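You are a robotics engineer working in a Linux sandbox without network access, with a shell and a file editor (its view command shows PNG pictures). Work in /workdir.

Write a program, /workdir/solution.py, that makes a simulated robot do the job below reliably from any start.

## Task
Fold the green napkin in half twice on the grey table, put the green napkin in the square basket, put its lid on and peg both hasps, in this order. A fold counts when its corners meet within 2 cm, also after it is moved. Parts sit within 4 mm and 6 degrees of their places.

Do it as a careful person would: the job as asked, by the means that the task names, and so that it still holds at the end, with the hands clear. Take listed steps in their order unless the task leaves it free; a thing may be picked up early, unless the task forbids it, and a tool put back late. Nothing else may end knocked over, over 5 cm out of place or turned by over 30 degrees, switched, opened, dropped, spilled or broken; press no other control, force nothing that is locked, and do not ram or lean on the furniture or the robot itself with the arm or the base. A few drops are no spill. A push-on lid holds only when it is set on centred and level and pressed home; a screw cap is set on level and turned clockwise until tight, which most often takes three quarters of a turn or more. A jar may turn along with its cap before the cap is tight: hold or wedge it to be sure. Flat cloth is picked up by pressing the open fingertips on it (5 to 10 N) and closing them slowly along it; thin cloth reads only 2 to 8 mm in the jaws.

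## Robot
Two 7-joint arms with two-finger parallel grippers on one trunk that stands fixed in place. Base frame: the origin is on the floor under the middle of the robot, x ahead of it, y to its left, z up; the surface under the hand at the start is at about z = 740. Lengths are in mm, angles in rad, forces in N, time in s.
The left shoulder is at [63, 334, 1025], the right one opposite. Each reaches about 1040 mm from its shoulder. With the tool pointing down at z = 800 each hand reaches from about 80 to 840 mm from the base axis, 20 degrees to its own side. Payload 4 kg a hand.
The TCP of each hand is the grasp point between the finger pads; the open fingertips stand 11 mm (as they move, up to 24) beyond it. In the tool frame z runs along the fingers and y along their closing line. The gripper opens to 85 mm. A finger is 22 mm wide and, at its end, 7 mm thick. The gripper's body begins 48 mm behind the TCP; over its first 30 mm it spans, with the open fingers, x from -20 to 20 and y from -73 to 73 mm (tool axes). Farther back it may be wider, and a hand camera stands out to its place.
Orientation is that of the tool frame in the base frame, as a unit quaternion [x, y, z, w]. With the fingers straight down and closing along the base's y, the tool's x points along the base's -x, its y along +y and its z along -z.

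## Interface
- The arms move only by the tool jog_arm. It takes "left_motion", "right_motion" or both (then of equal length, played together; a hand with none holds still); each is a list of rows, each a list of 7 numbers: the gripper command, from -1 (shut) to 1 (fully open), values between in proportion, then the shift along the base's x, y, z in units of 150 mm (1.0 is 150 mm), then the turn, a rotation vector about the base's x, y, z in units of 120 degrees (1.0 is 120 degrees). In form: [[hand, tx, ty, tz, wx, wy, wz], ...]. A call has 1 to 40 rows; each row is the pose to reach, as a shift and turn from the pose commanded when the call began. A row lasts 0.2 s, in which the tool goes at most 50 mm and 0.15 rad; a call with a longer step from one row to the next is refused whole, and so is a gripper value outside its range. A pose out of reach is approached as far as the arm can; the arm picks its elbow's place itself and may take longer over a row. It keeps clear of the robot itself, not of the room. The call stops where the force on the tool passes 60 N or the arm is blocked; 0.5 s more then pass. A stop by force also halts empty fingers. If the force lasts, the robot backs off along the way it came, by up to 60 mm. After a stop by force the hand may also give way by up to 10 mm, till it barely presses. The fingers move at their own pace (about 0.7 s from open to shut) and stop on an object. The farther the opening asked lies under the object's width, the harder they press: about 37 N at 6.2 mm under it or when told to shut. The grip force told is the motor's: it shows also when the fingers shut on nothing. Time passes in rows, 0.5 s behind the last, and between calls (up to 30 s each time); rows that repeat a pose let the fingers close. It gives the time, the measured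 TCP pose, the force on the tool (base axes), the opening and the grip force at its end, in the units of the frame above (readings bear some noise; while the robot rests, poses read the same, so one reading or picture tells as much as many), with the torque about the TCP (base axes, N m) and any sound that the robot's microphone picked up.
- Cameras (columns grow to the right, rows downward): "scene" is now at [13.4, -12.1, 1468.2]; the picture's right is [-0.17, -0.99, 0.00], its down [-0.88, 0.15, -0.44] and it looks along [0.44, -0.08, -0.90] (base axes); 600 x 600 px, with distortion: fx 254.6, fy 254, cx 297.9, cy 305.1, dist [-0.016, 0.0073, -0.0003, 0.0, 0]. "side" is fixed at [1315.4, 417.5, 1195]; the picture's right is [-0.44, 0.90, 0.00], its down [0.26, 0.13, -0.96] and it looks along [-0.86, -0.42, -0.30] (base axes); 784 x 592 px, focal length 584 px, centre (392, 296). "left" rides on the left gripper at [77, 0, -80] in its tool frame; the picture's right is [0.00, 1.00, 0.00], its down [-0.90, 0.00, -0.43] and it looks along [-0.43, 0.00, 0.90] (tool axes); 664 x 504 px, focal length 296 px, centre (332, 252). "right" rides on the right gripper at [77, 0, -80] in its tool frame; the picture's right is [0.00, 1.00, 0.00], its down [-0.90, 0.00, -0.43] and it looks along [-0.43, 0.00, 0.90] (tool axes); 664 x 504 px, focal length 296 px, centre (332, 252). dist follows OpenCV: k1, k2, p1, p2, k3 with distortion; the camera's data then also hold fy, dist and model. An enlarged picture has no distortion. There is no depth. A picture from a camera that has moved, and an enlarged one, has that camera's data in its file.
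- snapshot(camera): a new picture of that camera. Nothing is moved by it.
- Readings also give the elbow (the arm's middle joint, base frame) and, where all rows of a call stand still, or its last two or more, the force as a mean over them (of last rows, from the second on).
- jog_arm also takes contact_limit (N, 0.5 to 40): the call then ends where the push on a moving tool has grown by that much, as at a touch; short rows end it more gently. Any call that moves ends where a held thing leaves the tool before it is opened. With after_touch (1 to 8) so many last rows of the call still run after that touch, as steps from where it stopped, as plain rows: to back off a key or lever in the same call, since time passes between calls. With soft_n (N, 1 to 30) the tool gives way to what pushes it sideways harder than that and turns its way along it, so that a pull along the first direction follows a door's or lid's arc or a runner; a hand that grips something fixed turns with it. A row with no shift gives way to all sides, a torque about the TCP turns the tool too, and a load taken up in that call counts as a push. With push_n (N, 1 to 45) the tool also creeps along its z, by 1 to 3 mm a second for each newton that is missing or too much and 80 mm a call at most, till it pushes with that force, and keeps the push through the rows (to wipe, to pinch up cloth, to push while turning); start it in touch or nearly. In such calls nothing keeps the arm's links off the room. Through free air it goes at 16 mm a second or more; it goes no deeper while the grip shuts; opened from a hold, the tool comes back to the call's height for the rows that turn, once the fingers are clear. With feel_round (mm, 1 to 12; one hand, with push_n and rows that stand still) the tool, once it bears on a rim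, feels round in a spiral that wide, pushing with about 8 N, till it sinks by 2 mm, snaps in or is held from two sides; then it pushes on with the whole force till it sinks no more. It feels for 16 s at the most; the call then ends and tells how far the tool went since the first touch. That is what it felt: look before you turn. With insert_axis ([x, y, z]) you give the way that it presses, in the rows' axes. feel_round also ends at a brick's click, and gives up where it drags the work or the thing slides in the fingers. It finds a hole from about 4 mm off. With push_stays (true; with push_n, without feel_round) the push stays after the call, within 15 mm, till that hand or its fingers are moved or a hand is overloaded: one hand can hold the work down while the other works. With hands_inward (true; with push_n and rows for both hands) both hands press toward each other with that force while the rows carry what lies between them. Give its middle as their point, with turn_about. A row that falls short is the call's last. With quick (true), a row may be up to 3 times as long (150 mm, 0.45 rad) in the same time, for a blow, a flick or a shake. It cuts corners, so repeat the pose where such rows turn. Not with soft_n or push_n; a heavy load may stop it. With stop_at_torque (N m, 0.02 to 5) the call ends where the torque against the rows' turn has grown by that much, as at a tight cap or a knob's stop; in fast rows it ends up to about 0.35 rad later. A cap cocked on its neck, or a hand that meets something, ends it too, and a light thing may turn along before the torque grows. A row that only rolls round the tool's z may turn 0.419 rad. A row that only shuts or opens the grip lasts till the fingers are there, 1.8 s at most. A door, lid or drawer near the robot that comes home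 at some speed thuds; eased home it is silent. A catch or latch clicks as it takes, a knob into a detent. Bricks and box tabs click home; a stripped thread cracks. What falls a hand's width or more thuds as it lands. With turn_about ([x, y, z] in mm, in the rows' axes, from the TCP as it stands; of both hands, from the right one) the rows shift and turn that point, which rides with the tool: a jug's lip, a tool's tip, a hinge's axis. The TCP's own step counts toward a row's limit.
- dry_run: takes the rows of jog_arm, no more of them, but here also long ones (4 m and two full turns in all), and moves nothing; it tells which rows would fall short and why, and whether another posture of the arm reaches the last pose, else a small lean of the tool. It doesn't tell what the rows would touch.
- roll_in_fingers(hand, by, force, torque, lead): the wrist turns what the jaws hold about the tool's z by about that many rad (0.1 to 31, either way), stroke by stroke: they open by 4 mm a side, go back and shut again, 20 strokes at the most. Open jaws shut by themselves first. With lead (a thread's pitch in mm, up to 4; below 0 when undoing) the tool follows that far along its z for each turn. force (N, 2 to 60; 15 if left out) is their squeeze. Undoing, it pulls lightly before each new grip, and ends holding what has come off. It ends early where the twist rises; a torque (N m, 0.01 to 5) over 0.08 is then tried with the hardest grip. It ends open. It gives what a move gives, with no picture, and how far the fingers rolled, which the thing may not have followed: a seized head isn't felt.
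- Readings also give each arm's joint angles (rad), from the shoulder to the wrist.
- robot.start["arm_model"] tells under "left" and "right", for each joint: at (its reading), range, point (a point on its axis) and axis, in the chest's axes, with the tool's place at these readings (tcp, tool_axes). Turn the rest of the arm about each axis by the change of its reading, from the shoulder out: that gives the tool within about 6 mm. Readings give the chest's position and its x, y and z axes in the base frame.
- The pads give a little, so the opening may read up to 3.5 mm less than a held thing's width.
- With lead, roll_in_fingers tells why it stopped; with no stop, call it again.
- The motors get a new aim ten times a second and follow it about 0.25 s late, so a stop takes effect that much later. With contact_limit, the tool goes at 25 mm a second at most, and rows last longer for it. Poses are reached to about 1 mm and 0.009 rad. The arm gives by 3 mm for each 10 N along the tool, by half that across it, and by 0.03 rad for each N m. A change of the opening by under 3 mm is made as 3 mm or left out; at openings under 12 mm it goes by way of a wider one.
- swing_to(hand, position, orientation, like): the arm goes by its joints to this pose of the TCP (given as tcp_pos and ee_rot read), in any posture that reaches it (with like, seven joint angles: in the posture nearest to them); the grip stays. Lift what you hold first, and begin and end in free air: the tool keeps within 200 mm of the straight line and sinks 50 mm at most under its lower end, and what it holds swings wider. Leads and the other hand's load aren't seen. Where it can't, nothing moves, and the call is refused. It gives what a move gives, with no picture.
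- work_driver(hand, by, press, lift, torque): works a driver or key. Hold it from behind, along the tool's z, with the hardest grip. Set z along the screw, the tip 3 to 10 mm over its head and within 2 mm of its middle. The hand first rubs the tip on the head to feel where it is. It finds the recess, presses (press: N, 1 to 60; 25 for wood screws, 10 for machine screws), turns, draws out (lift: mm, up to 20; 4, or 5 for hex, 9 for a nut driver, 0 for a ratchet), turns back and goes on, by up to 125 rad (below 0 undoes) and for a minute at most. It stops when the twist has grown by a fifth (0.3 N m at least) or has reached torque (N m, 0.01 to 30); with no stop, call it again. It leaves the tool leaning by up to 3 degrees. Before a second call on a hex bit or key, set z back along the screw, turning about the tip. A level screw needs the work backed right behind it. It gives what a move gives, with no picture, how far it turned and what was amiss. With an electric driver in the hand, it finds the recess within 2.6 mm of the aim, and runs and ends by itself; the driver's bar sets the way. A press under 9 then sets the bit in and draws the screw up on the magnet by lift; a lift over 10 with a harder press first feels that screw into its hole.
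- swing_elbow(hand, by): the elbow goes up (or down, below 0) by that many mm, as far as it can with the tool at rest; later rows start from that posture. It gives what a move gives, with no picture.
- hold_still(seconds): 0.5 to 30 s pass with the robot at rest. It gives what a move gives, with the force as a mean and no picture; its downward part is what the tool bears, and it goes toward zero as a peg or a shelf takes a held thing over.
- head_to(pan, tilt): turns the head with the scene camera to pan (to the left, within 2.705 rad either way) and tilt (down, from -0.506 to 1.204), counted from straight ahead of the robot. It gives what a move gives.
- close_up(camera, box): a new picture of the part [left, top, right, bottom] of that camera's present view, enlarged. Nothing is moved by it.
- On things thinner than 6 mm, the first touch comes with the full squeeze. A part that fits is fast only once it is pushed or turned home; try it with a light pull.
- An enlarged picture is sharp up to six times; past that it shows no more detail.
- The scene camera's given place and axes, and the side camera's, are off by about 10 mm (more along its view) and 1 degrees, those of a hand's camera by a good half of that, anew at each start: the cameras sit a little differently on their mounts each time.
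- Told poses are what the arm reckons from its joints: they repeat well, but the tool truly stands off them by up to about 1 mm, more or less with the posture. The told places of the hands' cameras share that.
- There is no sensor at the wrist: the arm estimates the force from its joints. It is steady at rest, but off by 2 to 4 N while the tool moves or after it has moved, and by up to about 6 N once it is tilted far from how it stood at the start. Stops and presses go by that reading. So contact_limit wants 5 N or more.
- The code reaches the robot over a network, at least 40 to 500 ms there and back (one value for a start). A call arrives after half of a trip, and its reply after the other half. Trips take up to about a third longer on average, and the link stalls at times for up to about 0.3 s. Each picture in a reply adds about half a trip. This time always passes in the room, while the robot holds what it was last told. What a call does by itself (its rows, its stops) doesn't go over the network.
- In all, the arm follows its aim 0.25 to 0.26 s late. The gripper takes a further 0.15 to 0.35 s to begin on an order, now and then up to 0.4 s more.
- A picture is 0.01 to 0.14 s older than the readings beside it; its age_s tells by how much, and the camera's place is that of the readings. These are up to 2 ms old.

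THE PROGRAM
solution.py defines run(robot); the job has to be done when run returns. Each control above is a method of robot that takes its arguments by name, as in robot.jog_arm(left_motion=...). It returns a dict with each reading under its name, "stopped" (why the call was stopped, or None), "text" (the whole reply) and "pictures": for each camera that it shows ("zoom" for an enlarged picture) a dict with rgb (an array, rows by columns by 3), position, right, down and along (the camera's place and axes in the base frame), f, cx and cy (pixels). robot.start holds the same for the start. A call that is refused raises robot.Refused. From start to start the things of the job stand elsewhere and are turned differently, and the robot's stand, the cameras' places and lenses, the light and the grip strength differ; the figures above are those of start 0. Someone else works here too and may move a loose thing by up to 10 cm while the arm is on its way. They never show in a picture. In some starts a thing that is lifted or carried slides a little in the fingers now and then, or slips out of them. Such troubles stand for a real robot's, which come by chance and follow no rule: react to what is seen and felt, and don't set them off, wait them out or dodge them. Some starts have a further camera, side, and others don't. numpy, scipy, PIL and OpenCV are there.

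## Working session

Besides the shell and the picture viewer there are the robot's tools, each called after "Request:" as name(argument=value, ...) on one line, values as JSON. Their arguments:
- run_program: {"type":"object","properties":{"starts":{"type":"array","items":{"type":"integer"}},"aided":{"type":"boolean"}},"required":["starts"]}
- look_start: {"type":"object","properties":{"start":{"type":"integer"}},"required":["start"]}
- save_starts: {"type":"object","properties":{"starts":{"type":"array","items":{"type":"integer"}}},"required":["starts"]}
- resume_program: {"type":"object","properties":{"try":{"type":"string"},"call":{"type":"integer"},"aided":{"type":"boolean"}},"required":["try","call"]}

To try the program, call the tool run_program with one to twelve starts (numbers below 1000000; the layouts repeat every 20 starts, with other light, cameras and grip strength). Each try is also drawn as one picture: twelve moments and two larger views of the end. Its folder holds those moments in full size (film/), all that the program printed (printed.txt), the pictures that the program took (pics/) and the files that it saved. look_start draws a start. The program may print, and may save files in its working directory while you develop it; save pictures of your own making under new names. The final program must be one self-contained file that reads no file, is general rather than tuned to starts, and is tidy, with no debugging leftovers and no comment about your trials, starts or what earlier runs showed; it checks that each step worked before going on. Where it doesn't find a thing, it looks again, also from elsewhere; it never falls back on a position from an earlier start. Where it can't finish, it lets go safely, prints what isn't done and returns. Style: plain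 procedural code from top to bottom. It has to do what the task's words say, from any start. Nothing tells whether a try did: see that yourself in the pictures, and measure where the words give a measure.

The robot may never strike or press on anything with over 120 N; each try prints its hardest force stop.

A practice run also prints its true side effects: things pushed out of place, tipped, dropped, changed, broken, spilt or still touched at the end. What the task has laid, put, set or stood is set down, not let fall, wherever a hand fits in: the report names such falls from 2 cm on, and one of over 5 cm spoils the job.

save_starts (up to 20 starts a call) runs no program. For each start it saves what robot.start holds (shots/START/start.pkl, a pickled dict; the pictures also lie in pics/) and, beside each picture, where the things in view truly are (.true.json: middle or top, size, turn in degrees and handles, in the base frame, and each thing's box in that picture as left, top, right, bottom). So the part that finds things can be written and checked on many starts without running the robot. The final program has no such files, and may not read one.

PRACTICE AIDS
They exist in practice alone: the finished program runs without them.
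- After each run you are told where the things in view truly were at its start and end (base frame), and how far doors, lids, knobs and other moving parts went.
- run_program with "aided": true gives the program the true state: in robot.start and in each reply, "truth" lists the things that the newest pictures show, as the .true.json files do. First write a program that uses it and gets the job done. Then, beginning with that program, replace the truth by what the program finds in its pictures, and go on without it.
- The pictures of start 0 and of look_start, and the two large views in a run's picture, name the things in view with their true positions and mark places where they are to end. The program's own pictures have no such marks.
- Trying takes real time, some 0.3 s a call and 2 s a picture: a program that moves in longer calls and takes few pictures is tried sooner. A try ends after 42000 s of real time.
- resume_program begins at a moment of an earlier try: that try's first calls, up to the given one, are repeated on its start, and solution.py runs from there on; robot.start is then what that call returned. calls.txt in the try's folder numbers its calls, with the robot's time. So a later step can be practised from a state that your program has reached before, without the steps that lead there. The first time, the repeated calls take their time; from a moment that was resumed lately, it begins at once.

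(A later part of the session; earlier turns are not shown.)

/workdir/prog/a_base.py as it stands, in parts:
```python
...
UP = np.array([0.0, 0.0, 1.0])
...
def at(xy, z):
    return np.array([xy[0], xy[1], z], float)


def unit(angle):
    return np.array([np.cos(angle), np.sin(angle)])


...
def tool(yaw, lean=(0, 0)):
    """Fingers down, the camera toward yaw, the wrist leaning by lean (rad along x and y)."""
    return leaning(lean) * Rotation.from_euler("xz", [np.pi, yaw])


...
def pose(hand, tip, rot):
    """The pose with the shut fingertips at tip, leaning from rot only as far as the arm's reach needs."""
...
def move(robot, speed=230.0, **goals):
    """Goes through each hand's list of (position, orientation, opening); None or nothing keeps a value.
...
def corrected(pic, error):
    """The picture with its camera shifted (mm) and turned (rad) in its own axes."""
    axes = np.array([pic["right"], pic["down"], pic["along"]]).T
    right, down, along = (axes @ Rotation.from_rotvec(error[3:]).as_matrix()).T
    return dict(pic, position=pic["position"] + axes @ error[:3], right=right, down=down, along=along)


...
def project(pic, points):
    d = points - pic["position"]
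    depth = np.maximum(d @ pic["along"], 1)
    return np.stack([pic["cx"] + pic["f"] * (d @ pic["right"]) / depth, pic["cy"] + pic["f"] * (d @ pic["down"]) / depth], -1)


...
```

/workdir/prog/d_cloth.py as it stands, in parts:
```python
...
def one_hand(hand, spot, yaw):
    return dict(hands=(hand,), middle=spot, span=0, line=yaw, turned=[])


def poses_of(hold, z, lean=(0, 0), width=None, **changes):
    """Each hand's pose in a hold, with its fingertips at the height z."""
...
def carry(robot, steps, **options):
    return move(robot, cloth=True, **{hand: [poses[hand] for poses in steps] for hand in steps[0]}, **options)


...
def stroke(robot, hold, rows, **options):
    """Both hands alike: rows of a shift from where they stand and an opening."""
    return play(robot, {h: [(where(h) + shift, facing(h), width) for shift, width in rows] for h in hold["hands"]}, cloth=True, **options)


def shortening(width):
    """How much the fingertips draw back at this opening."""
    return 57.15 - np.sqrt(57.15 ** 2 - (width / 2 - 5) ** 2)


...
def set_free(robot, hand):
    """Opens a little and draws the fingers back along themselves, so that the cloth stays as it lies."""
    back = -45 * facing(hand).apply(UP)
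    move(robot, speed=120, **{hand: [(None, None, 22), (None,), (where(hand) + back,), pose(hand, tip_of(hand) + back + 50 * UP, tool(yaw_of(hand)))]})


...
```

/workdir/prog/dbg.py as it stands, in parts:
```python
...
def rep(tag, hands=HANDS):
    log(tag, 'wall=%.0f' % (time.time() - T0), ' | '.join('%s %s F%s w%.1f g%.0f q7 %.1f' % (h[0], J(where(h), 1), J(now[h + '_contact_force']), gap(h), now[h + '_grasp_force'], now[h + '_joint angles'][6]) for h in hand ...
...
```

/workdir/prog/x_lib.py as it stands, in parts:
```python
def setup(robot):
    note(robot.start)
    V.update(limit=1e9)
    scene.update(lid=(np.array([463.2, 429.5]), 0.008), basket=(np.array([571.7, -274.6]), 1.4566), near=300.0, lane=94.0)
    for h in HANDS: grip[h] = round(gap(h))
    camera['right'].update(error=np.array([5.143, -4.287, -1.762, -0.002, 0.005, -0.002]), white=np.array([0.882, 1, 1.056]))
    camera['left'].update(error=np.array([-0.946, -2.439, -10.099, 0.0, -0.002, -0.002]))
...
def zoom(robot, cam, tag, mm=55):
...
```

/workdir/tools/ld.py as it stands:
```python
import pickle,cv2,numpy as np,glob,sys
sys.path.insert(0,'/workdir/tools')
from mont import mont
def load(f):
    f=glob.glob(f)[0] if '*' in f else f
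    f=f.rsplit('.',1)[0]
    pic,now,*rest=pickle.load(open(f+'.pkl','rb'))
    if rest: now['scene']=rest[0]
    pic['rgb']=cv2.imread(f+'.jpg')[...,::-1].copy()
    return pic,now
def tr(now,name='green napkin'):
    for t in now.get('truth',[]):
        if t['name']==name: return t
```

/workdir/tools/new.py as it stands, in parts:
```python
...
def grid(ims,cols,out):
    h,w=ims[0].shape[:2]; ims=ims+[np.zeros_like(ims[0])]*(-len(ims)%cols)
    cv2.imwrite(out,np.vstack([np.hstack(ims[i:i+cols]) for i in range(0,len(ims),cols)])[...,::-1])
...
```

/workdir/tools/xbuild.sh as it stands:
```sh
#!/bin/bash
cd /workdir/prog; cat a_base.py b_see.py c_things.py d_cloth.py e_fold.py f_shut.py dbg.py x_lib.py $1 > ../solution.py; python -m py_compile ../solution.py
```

```bash
cd /workdir; cat runs/047_start4/log.txt | cut -c1-170; ls runs/047_start4
```

```text
 118 Z flat left [350,261,741] tip [480,223,1026] w50.4
 128 PINCH wall=729 l [412.3,250.1,768.4] F[0,-1,-3] w2.0 g28 q7 -0.3 | r [480.9,-35.7,1051.0] F[-2,1,1] w50.4 g0 q7 -2.0
 133 Z hang right [352,262,872] tip [413,250,891] w2.0
 133 Z hang scene [352,262,872] tip [413,250,891] w2.0
 133 Z hang side [352,262,872] tip [413,250,891] w2.0
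 133 Z hang left [352,262,872] tip [413,250,891] w2.0
 142 Z dwell right [352,262,872] tip [413,250,891] w2.0
 142 Z dwell scene [352,262,872] tip [413,250,891] w2.0
 146 Z shaken right [354,258,869] tip [413,250,891] w2.0
 146 Z shaken scene [354,259,870] tip [413,250,891] w2.0
 156 Z other right [354,259,869] tip [413,250,891] w2.0
calls.txt
film
film.png
log.txt
pics
printed.txt
solution.py
zooms.jpg
```

View /workdir/runs/047_start4/zooms.jpg

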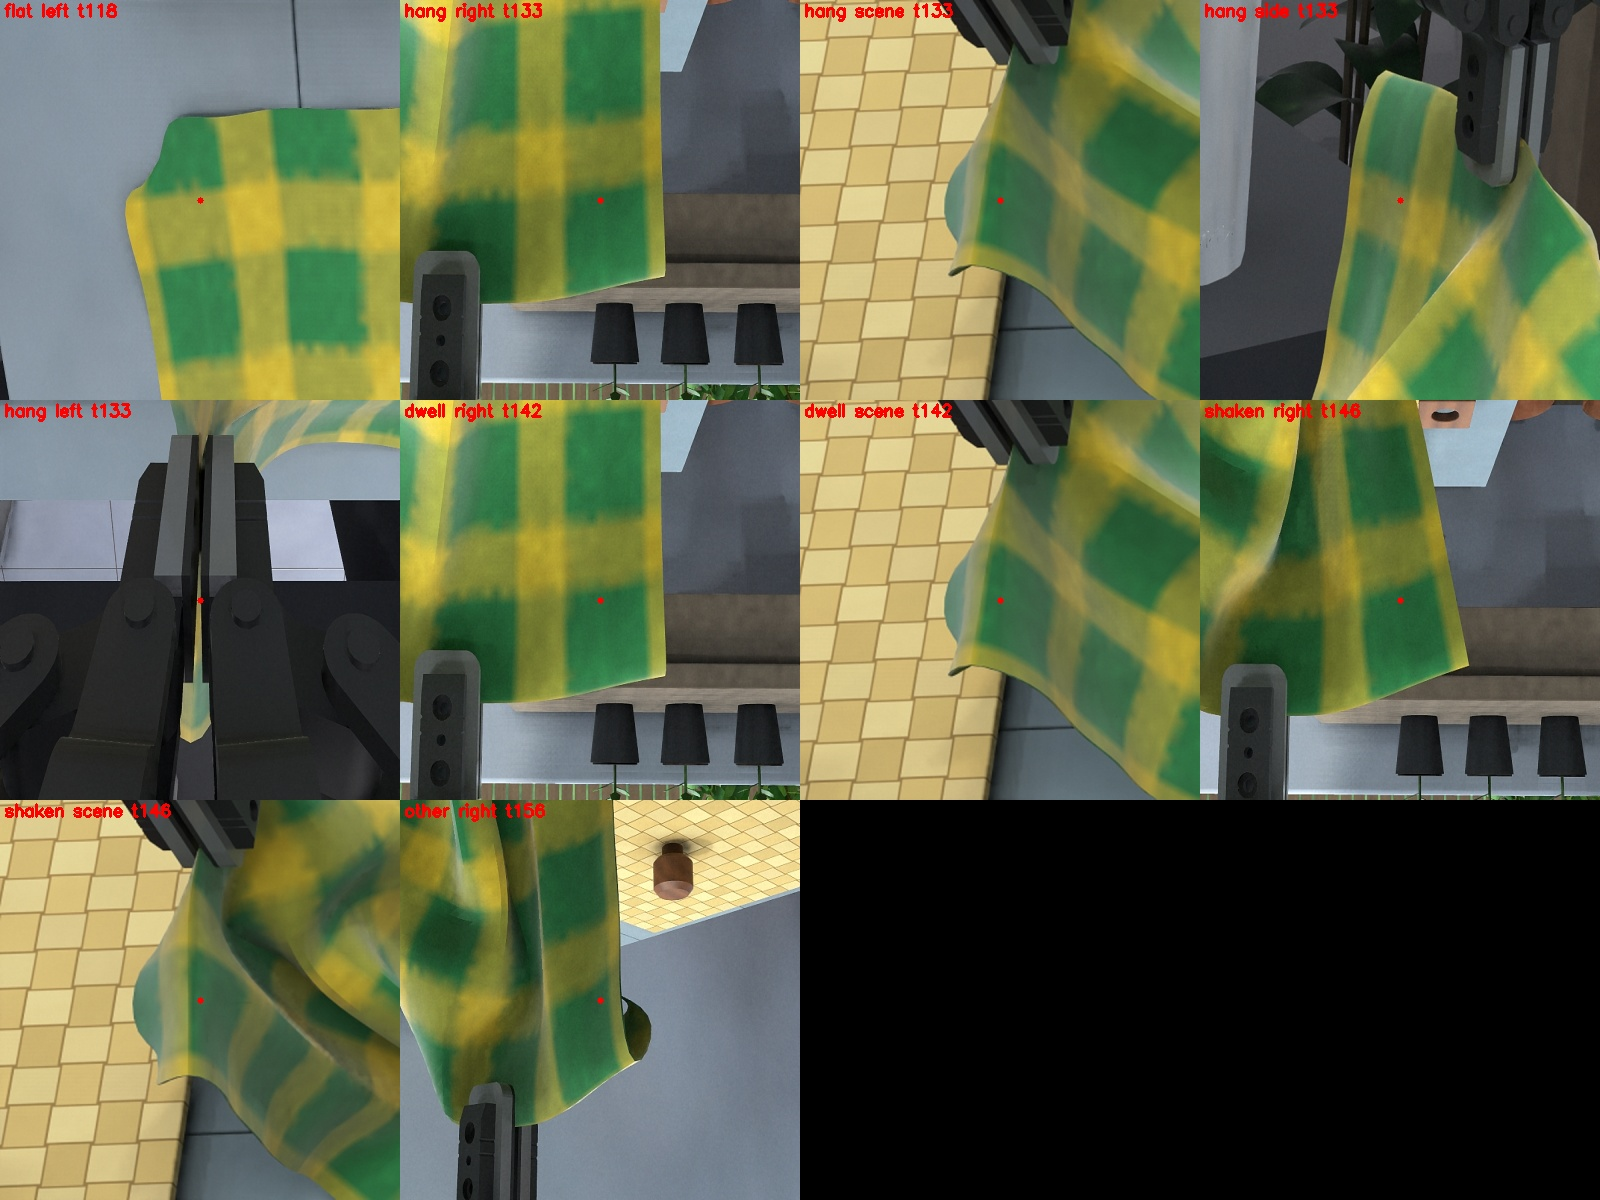

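```bash
cd /workdir; cat >> prog/x_lib.py <<'E'
def direct(robot, hold, width):
    carry(robot, [poses_of(hold, z, width=width) for z in (830, 744 - shortening(width))])
    stroke(robot, hold, [(0 * UP, w) for w in np.r_[[width] * 4, np.linspace(width, 14, int((width - 14) / 6) + 1), 7, 0, 0, 0]], push_n=9)
    rep('DIRECT', hold['hands'])
E
cat > prog/x_1.py <<'E'
def run(robot):
    setup(robot)
    tip = np.array([338., 278.]); way = -np.pi / 4
    hold = one_hand('left', tip + 66 * unit(way), way)
    direct(robot, hold, 44)
    carry(robot, [poses_of(hold, 850)])
    move(robot, right=[(np.array([260., 160, 890]), tool(-np.pi * 0.75, (-0.65, -0.65)), 85)])
    for cam in ('right', 'scene', 'side'): zoom(robot, cam, 'hang', 45)
    stroke(robot, hold, [(z * UP, 0) for z in (70, 0, 70, 0, 70, 0, 0)], quick=True)
    for cam in ('right', 'scene'): zoom(robot, cam, 'shaken', 45)
    carry(robot, [poses_of(hold, 850, 0.7 * unit(way + np.pi))])
    for cam in ('right', 'scene'): zoom(robot, cam, 'tilted', 45)
    rep('end')
E
tools/xbuild.sh x_1.py
```

```text
(no output)
```

Request:
resume_program(try="046_start4", call=66, aided=true)

```text
start 4: the program ran to its end; ended at 143 s after 21 calls; force stops 0; side effects: picnic napkin is still touched; picture: runs/048_start4/film.png
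truly, at the start (base frame, mm): green napkin middle [530.0, -9.0, 758.0], its own corners [[501.0, 0.0, 741.0], [434.0, -81.0, 741.0], [612.0, -126.0, 741.0], [640.0, 124.0, 741.0]], 37% lying open; grey table top [635.0, -90.0, 740.0], turned -90.0 degrees; square basket top [572.0, -274.0, 745.0], turned -7.0 degrees; plaited basket middle [572.0, -274.0, 770.0], turned -7.0 degrees; plaited lid middle [464.0, 422.0, 759.0], turned -149.0 degrees; basket peg middle [333.0, -222.0, 760.0], turned -105.0 degrees; basket peg middle [326.0, -348.0, 760.0], turned -72.0 degrees; folded blue t-shirt middle [481.0, -555.0, 771.0], turned -89.0 degrees; folded blue t-shirt middle [480.0, -563.0, 750.0], turned -91.0 degrees
truly, at the end (base frame, mm): green napkin middle [459.0, 155.0, 756.0], its own corners [[269.0, 20.0, 742.0], [621.0, -19.0, 741.0], [591.0, 322.0, 741.0], [356.0, 254.0, 831.0]], 76% lying open; grey table top [635.0, -90.0, 740.0], turned -90.0 degrees; square basket top [572.0, -274.0, 745.0], turned -7.0 degrees; plaited basket middle [572.0, -274.0, 770.0], turned -7.0 degrees; plaited lid middle [464.0, 428.0, 759.0], turned -90.0 degrees; basket peg middle [333.0, -222.0, 760.0], turned -105.0 degrees; basket peg middle [326.0, -348.0, 760.0], turned -72.0 degrees
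```

```bash
cd /workdir; d=$(ls -d runs/* | tail -1); cat $d/log.txt | cut -c1-170; cp $d/zooms.jpg v/a.jpg
```

```text
 127 DIRECT wall=41 l [385.8,231.2,765.1] F[1,2,9] w1.6 g27 q7 0.3
 137 Z hang right [357,258,849] tip [383,232,846] w1.6
 137 Z hang scene [357,258,849] tip [383,232,846] w1.6
 137 Z hang side [357,258,849] tip [383,232,846] w1.6
 140 Z shaken right [353,260,850] tip [383,232,846] w1.6
 140 Z shaken scene [353,260,850] tip [383,232,846] w1.6
 143 Z tilted right [356,254,831] tip [385,232,849] w1.6
 143 Z tilted scene [356,254,831] tip [385,232,849] w1.6
 143 end wall=176 l [379.5,244.5,869.4] F[0,-2,-1] w1.6 g28 q7 1.3 | r [260.1,159.4,890.1] F[-3,1,0] w85.1 g0 q7 0.4
```

View /workdir/v/a.jpg

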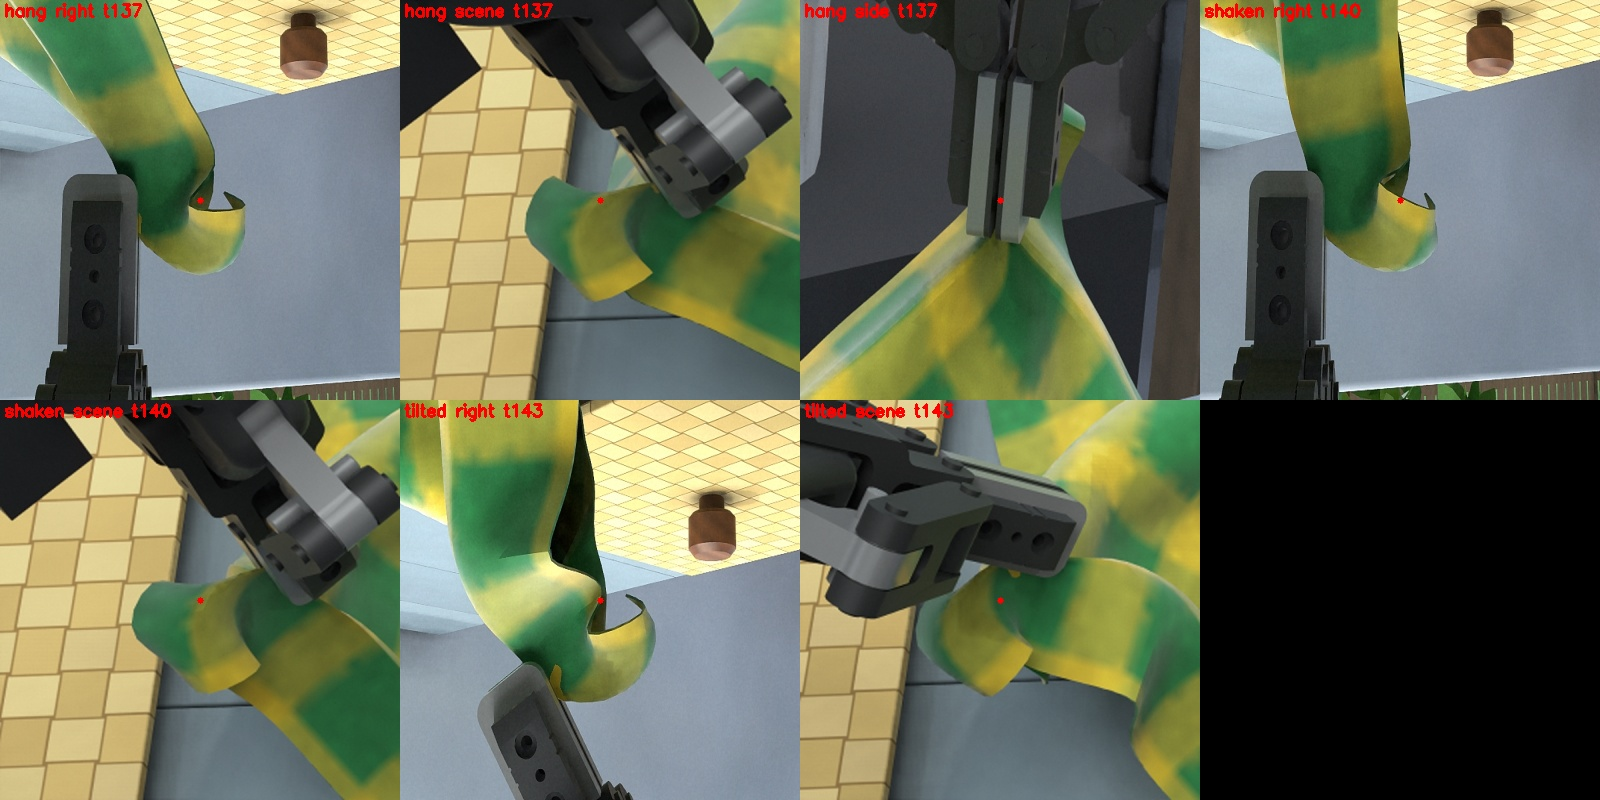

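```bash
cd /workdir; cat > prog/x_1.py <<'E'
def run(robot):
    setup(robot)
    tip = np.array([338., 278.]); way = -np.pi / 4; inward = unit(way)
    hold = one_hand('left', tip + 66 * inward, way)
    direct(robot, hold, 44)
    carry(robot, [poses_of(hold, 800, -0.6 * inward, middle=hold['middle'] - 20 * inward)])
    zoom(robot, 'scene', 'up', 60)
    carry(robot, [poses_of(hold, z, -0.6 * inward, middle=hold['middle'] + s * inward) for s, z in ((-10, 778), (35, 762))], speed=100)
    zoom(robot, 'scene', 'mid', 60)
    carry(robot, [poses_of(hold, z, -0.6 * inward, middle=hold['middle'] + s * inward) for s, z in ((80, 750),)], speed=100)
    zoom(robot, 'scene', 'low', 60)
    set_free(robot, 'left')
    move(robot, left=[pose('left', at((480, 224), 1026), tool(np.pi / 2)) + (50,)])
    zoom(robot, 'left', 'after', 90)
    rep('end')
E
tools/xbuild.sh x_1.py
```

```text
(no output)
```

Request:
resume_program(try="046_start4", call=66, aided=true)

```text
start 4: the program ran to its end; ended at 140 s after 15 calls; force stops 0; side effects: none; picture: runs/049_start4/film.png
truly, at the start (base frame, mm): green napkin middle [530.0, -9.0, 758.0], its own corners [[501.0, 0.0, 741.0], [434.0, -81.0, 741.0], [612.0, -126.0, 741.0], [640.0, 124.0, 741.0]], 37% lying open; grey table top [635.0, -90.0, 740.0], turned -90.0 degrees; square basket top [572.0, -274.0, 745.0], turned -7.0 degrees; plaited basket middle [572.0, -274.0, 770.0], turned -7.0 degrees; plaited lid middle [464.0, 422.0, 759.0], turned -149.0 degrees; basket peg middle [333.0, -222.0, 760.0], turned -105.0 degrees; basket peg middle [326.0, -348.0, 760.0], turned -72.0 degrees; folded blue t-shirt middle [481.0, -555.0, 771.0], turned -89.0 degrees; folded blue t-shirt middle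 [480.0, -563.0, 750.0], turned -91.0 degrees
truly, at the end (base frame, mm): green napkin middle [496.0, 125.0, 744.0], its own corners [[308.0, -35.0, 742.0], [663.0, -42.0, 741.0], [646.0, 315.0, 741.0], [408.0, 212.0, 741.0]], 82% lying open; grey table top [635.0, -90.0, 740.0], turned -90.0 degrees; square basket top [572.0, -274.0, 745.0], turned -7.0 degrees; plaited basket middle [572.0, -274.0, 770.0], turned -7.0 degrees; plaited lid middle [464.0, 428.0, 759.0], turned -90.0 degrees; basket peg middle [333.0, -222.0, 760.0], turned -105.0 degrees; basket peg middle [326.0, -348.0, 760.0], turned -72.0 degrees
```

```bash
cd /workdir; d=$(ls -d runs/* | tail -1); cat $d/log.txt | cut -c1-170; cp $d/zooms.jpg v/a.jpg
```

```text
 127 DIRECT wall=34 l [385.8,231.2,765.1] F[1,2,9] w1.6 g27 q7 0.3
 128 Z up scene [340,268,783] tip [369,246,796] w1.6
 130 Z mid scene [373,230,750] tip [410,206,761] w1.6
 132 Z low scene [400,203,741] tip [441,175,752] w1.6
 140 Z after left [408,212,741] tip [480,224,1026] w49.7
 140 end wall=99 l [480.3,224.2,1050.5] F[0,0,0] w49.7 g0 q7 -1.7 | r [480.2,-36.2,1050.9] F[-2,1,1] w50.4 g0 q7 -2.0
```

View /workdir/v/a.jpg

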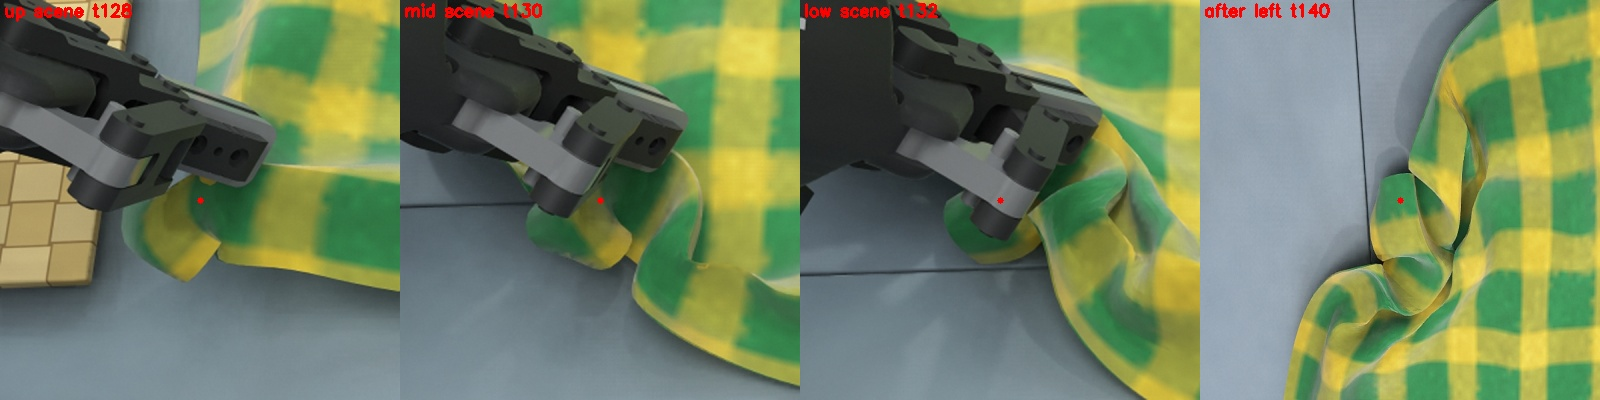

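```bash
cd /workdir; ls runs/048_start4/pics; cat runs/048_start4/pics/*zoom*.json | head -30; python - <<'E'
import glob,cv2
for f in sorted(glob.glob('/workdir/runs/048_start4/pics/*zoom*.png')): print(f, cv2.imread(f).shape)
E
```

```text
086_right.json
086_right.png
094_right.json
094_right.png
095_zoom.json
095_zoom.png
096_scene.json
096_scene.png
097_zoom.json
097_zoom.png
098_side.json
098_side.png
099_zoom.json
099_zoom.png
101_right.json
101_right.png
102_zoom.json
102_zoom.png
103_scene.json
103_scene.png
104_zoom.json
104_zoom.png
106_right.json
106_right.png
107_zoom.json
107_zoom.png
108_scene.json
108_scene.png
109_zoom.json
109_zoom.png
{"position": [182.0, 81.5, 878.0], "right": [-0.7079, 0.7063, -0.0012], "down": [0.1457, 0.1477, 0.9783], "along": [0.6911, 0.6923, -0.2074], "f": 1404.7, "cx": 361.2, "cy": 99.8, "age_s": 0.046}{"position": [9.8, -3.2, 1469.2], "right": [-0.0488, -0.9988, 0.0], "down": [-0.9109, 0.0445, -0.4102], "along": [0.4097, -0.02, -0.912], "f": 4160.7, "cx": 1949.9, "cy": 598.6, "age_s": 0.026}{"position": [1266.8, -417.6, 1258.7], "right": [0.3822, 0.9241, 0.0], "down": [0.4324, -0.1789, -0.8837], "along": [-0.8166, 0.3378, -0.468], "f": 7644.4, "cx": -1426.0, "cy": 1296.3, "age_s": 0.12}{"position": [182.0, 81.8, 877.8], "right": [-0.7071, 0.7071, -0.0004], "down": [0.1465, 0.147, 0.9783], "along": [0.6918, 0.6917, -0.2075], "f": 1394.1, "cx": 339.5, "cy": 96.2, "age_s": 0.034}{"position": [9.8, -3.2, 1469.2], "right": [-0.0488, -0.9988, 0.0], "down": [-0.9109, 0.0445, -0.4102], "along": [0.4097, -0.02, -0.912], "f": 4160.7, "cx": 1965.9, "cy": 579.5, "age_s": 0.037}{"position": [182.0, 81.9, 877.8], "right": [-0.7073, 0.7069, -0.0002], "down": [0.1465, 0.1469, 0.9783], "along": [0.6916, 0.6919, -0.2074], "f": 1404.7, "cx": 375.9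, "cy": 202.8, "age_s": 0.042}{"position": [9.8, -3.2, 1469.2], "right": [-0.0488, -0.9988, 0.0], "down": [-0.9109, 0.0445, -0.4102], "along": [0.4097, -0.02, -0.912], "f": 4160.7, "cx": 1888.6, "cy": 544.4, "age_s": 0.042}/workdir/runs/048_start4/pics/095_zoom.png (504, 664, 3)
/workdir/runs/048_start4/pics/097_zoom.png (600, 600, 3)
/workdir/runs/048_start4/pics/099_zoom.png (592, 784, 3)
/workdir/runs/048_start4/pics/102_zoom.png (504, 664, 3)
/workdir/runs/048_start4/pics/104_zoom.png (600, 600, 3)
/workdir/runs/048_start4/pics/107_zoom.png (504, 664, 3)
/workdir/runs/048_start4/pics/109_zoom.png (600, 600, 3)
```

```bash
cd /workdir; cat > /tmp/a.py <<'E'
exec(open('/workdir/tools/new.py').read())
import json
ims=[]
for n,c,tip in ((95,[357,258,849],[383,232,846]),(102,[353,260,850],[383,232,846]),(107,[356,254,831],[385,232,849])):
    p={k:np.array(v) for k,v in json.load(open('/workdir/runs/048_start4/pics/%03d_zoom.json'%n)).items()}
    im=cv2.imread('/workdir/runs/048_start4/pics/%03d_zoom.png'%n)[...,::-1].copy()
    for e,col in (([5.143,-4.287,-1.762,-0.002,0.005,-0.002],(255,0,0)),([-0.946,-2.439,-10.099,0,-0.002,-0.002],(0,0,255))):
        q=corrected(p,np.array(e))
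        for x in (c,tip): cv2.circle(im,tuple(int(t) for t in project(q,np.array(x,float))),4,col,-1)
    ims.append(np.ascontiguousarray(im[::-1,::-1]))
grid(ims,3,'/workdir/v/a.jpg')
E
python /tmp/a.py; grep -n "def calibrate" -A22 prog/c_things.py
```

```text
16:def calibrate(robot):
17-    """Finds the lid and the basket, and from several views of them how the hand cameras sit on their mounts."""
18-    for _ in range(3):
19-        scene.update(lid=(find_plaited(robot, "left", LID_Z), 0), basket=(find_plaited(robot, "right", RIM_Z), 0))
20-        targets = {"left": (scene["lid"][0], LID_Z), "right": (scene["basket"][0], TABLE_Z + 5)}
21-        pics = {hand: [] for hand in HANDS}
22-        for x, y, z, yaw in ((-70, 0, 1030, 0), (0, 70, 960, -1.2), (30, 0, 900, 0), (0, -70, 960, 1.3)):
23-            move(robot, **{h: [pose(h, at(targets[h][0] + (x, SIDE[h] * y), z), tool(SIDE[h] * yaw))] for h in HANDS})
24-            for hand in HANDS:
25-                pics[hand].append(corrected(photo(robot, hand), np.zeros(6)))
26-        errors = {hand: mount_error(pics[hand], *targets[hand]) for hand in HANDS}
27-        if all(error is not None for error in errors.values()):
28-            for hand in HANDS:
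29-                camera[hand]["error"] = errors[hand]
30-            return
31-    raise Failed("the hand cameras' views do not agree")
32-
33-
34-def locate(robot, hand, name, top, looks=5):
35-    """Finds the basket or the lid anew from above. Gives the picture if it lies level with its top at that height."""
36-    guess, yaw = scene[name]
37-    for look in range(looks):
38-        pic = look_down(robot, hand, guess, 1075, nearest(yaw, 0, np.pi / 2))
```

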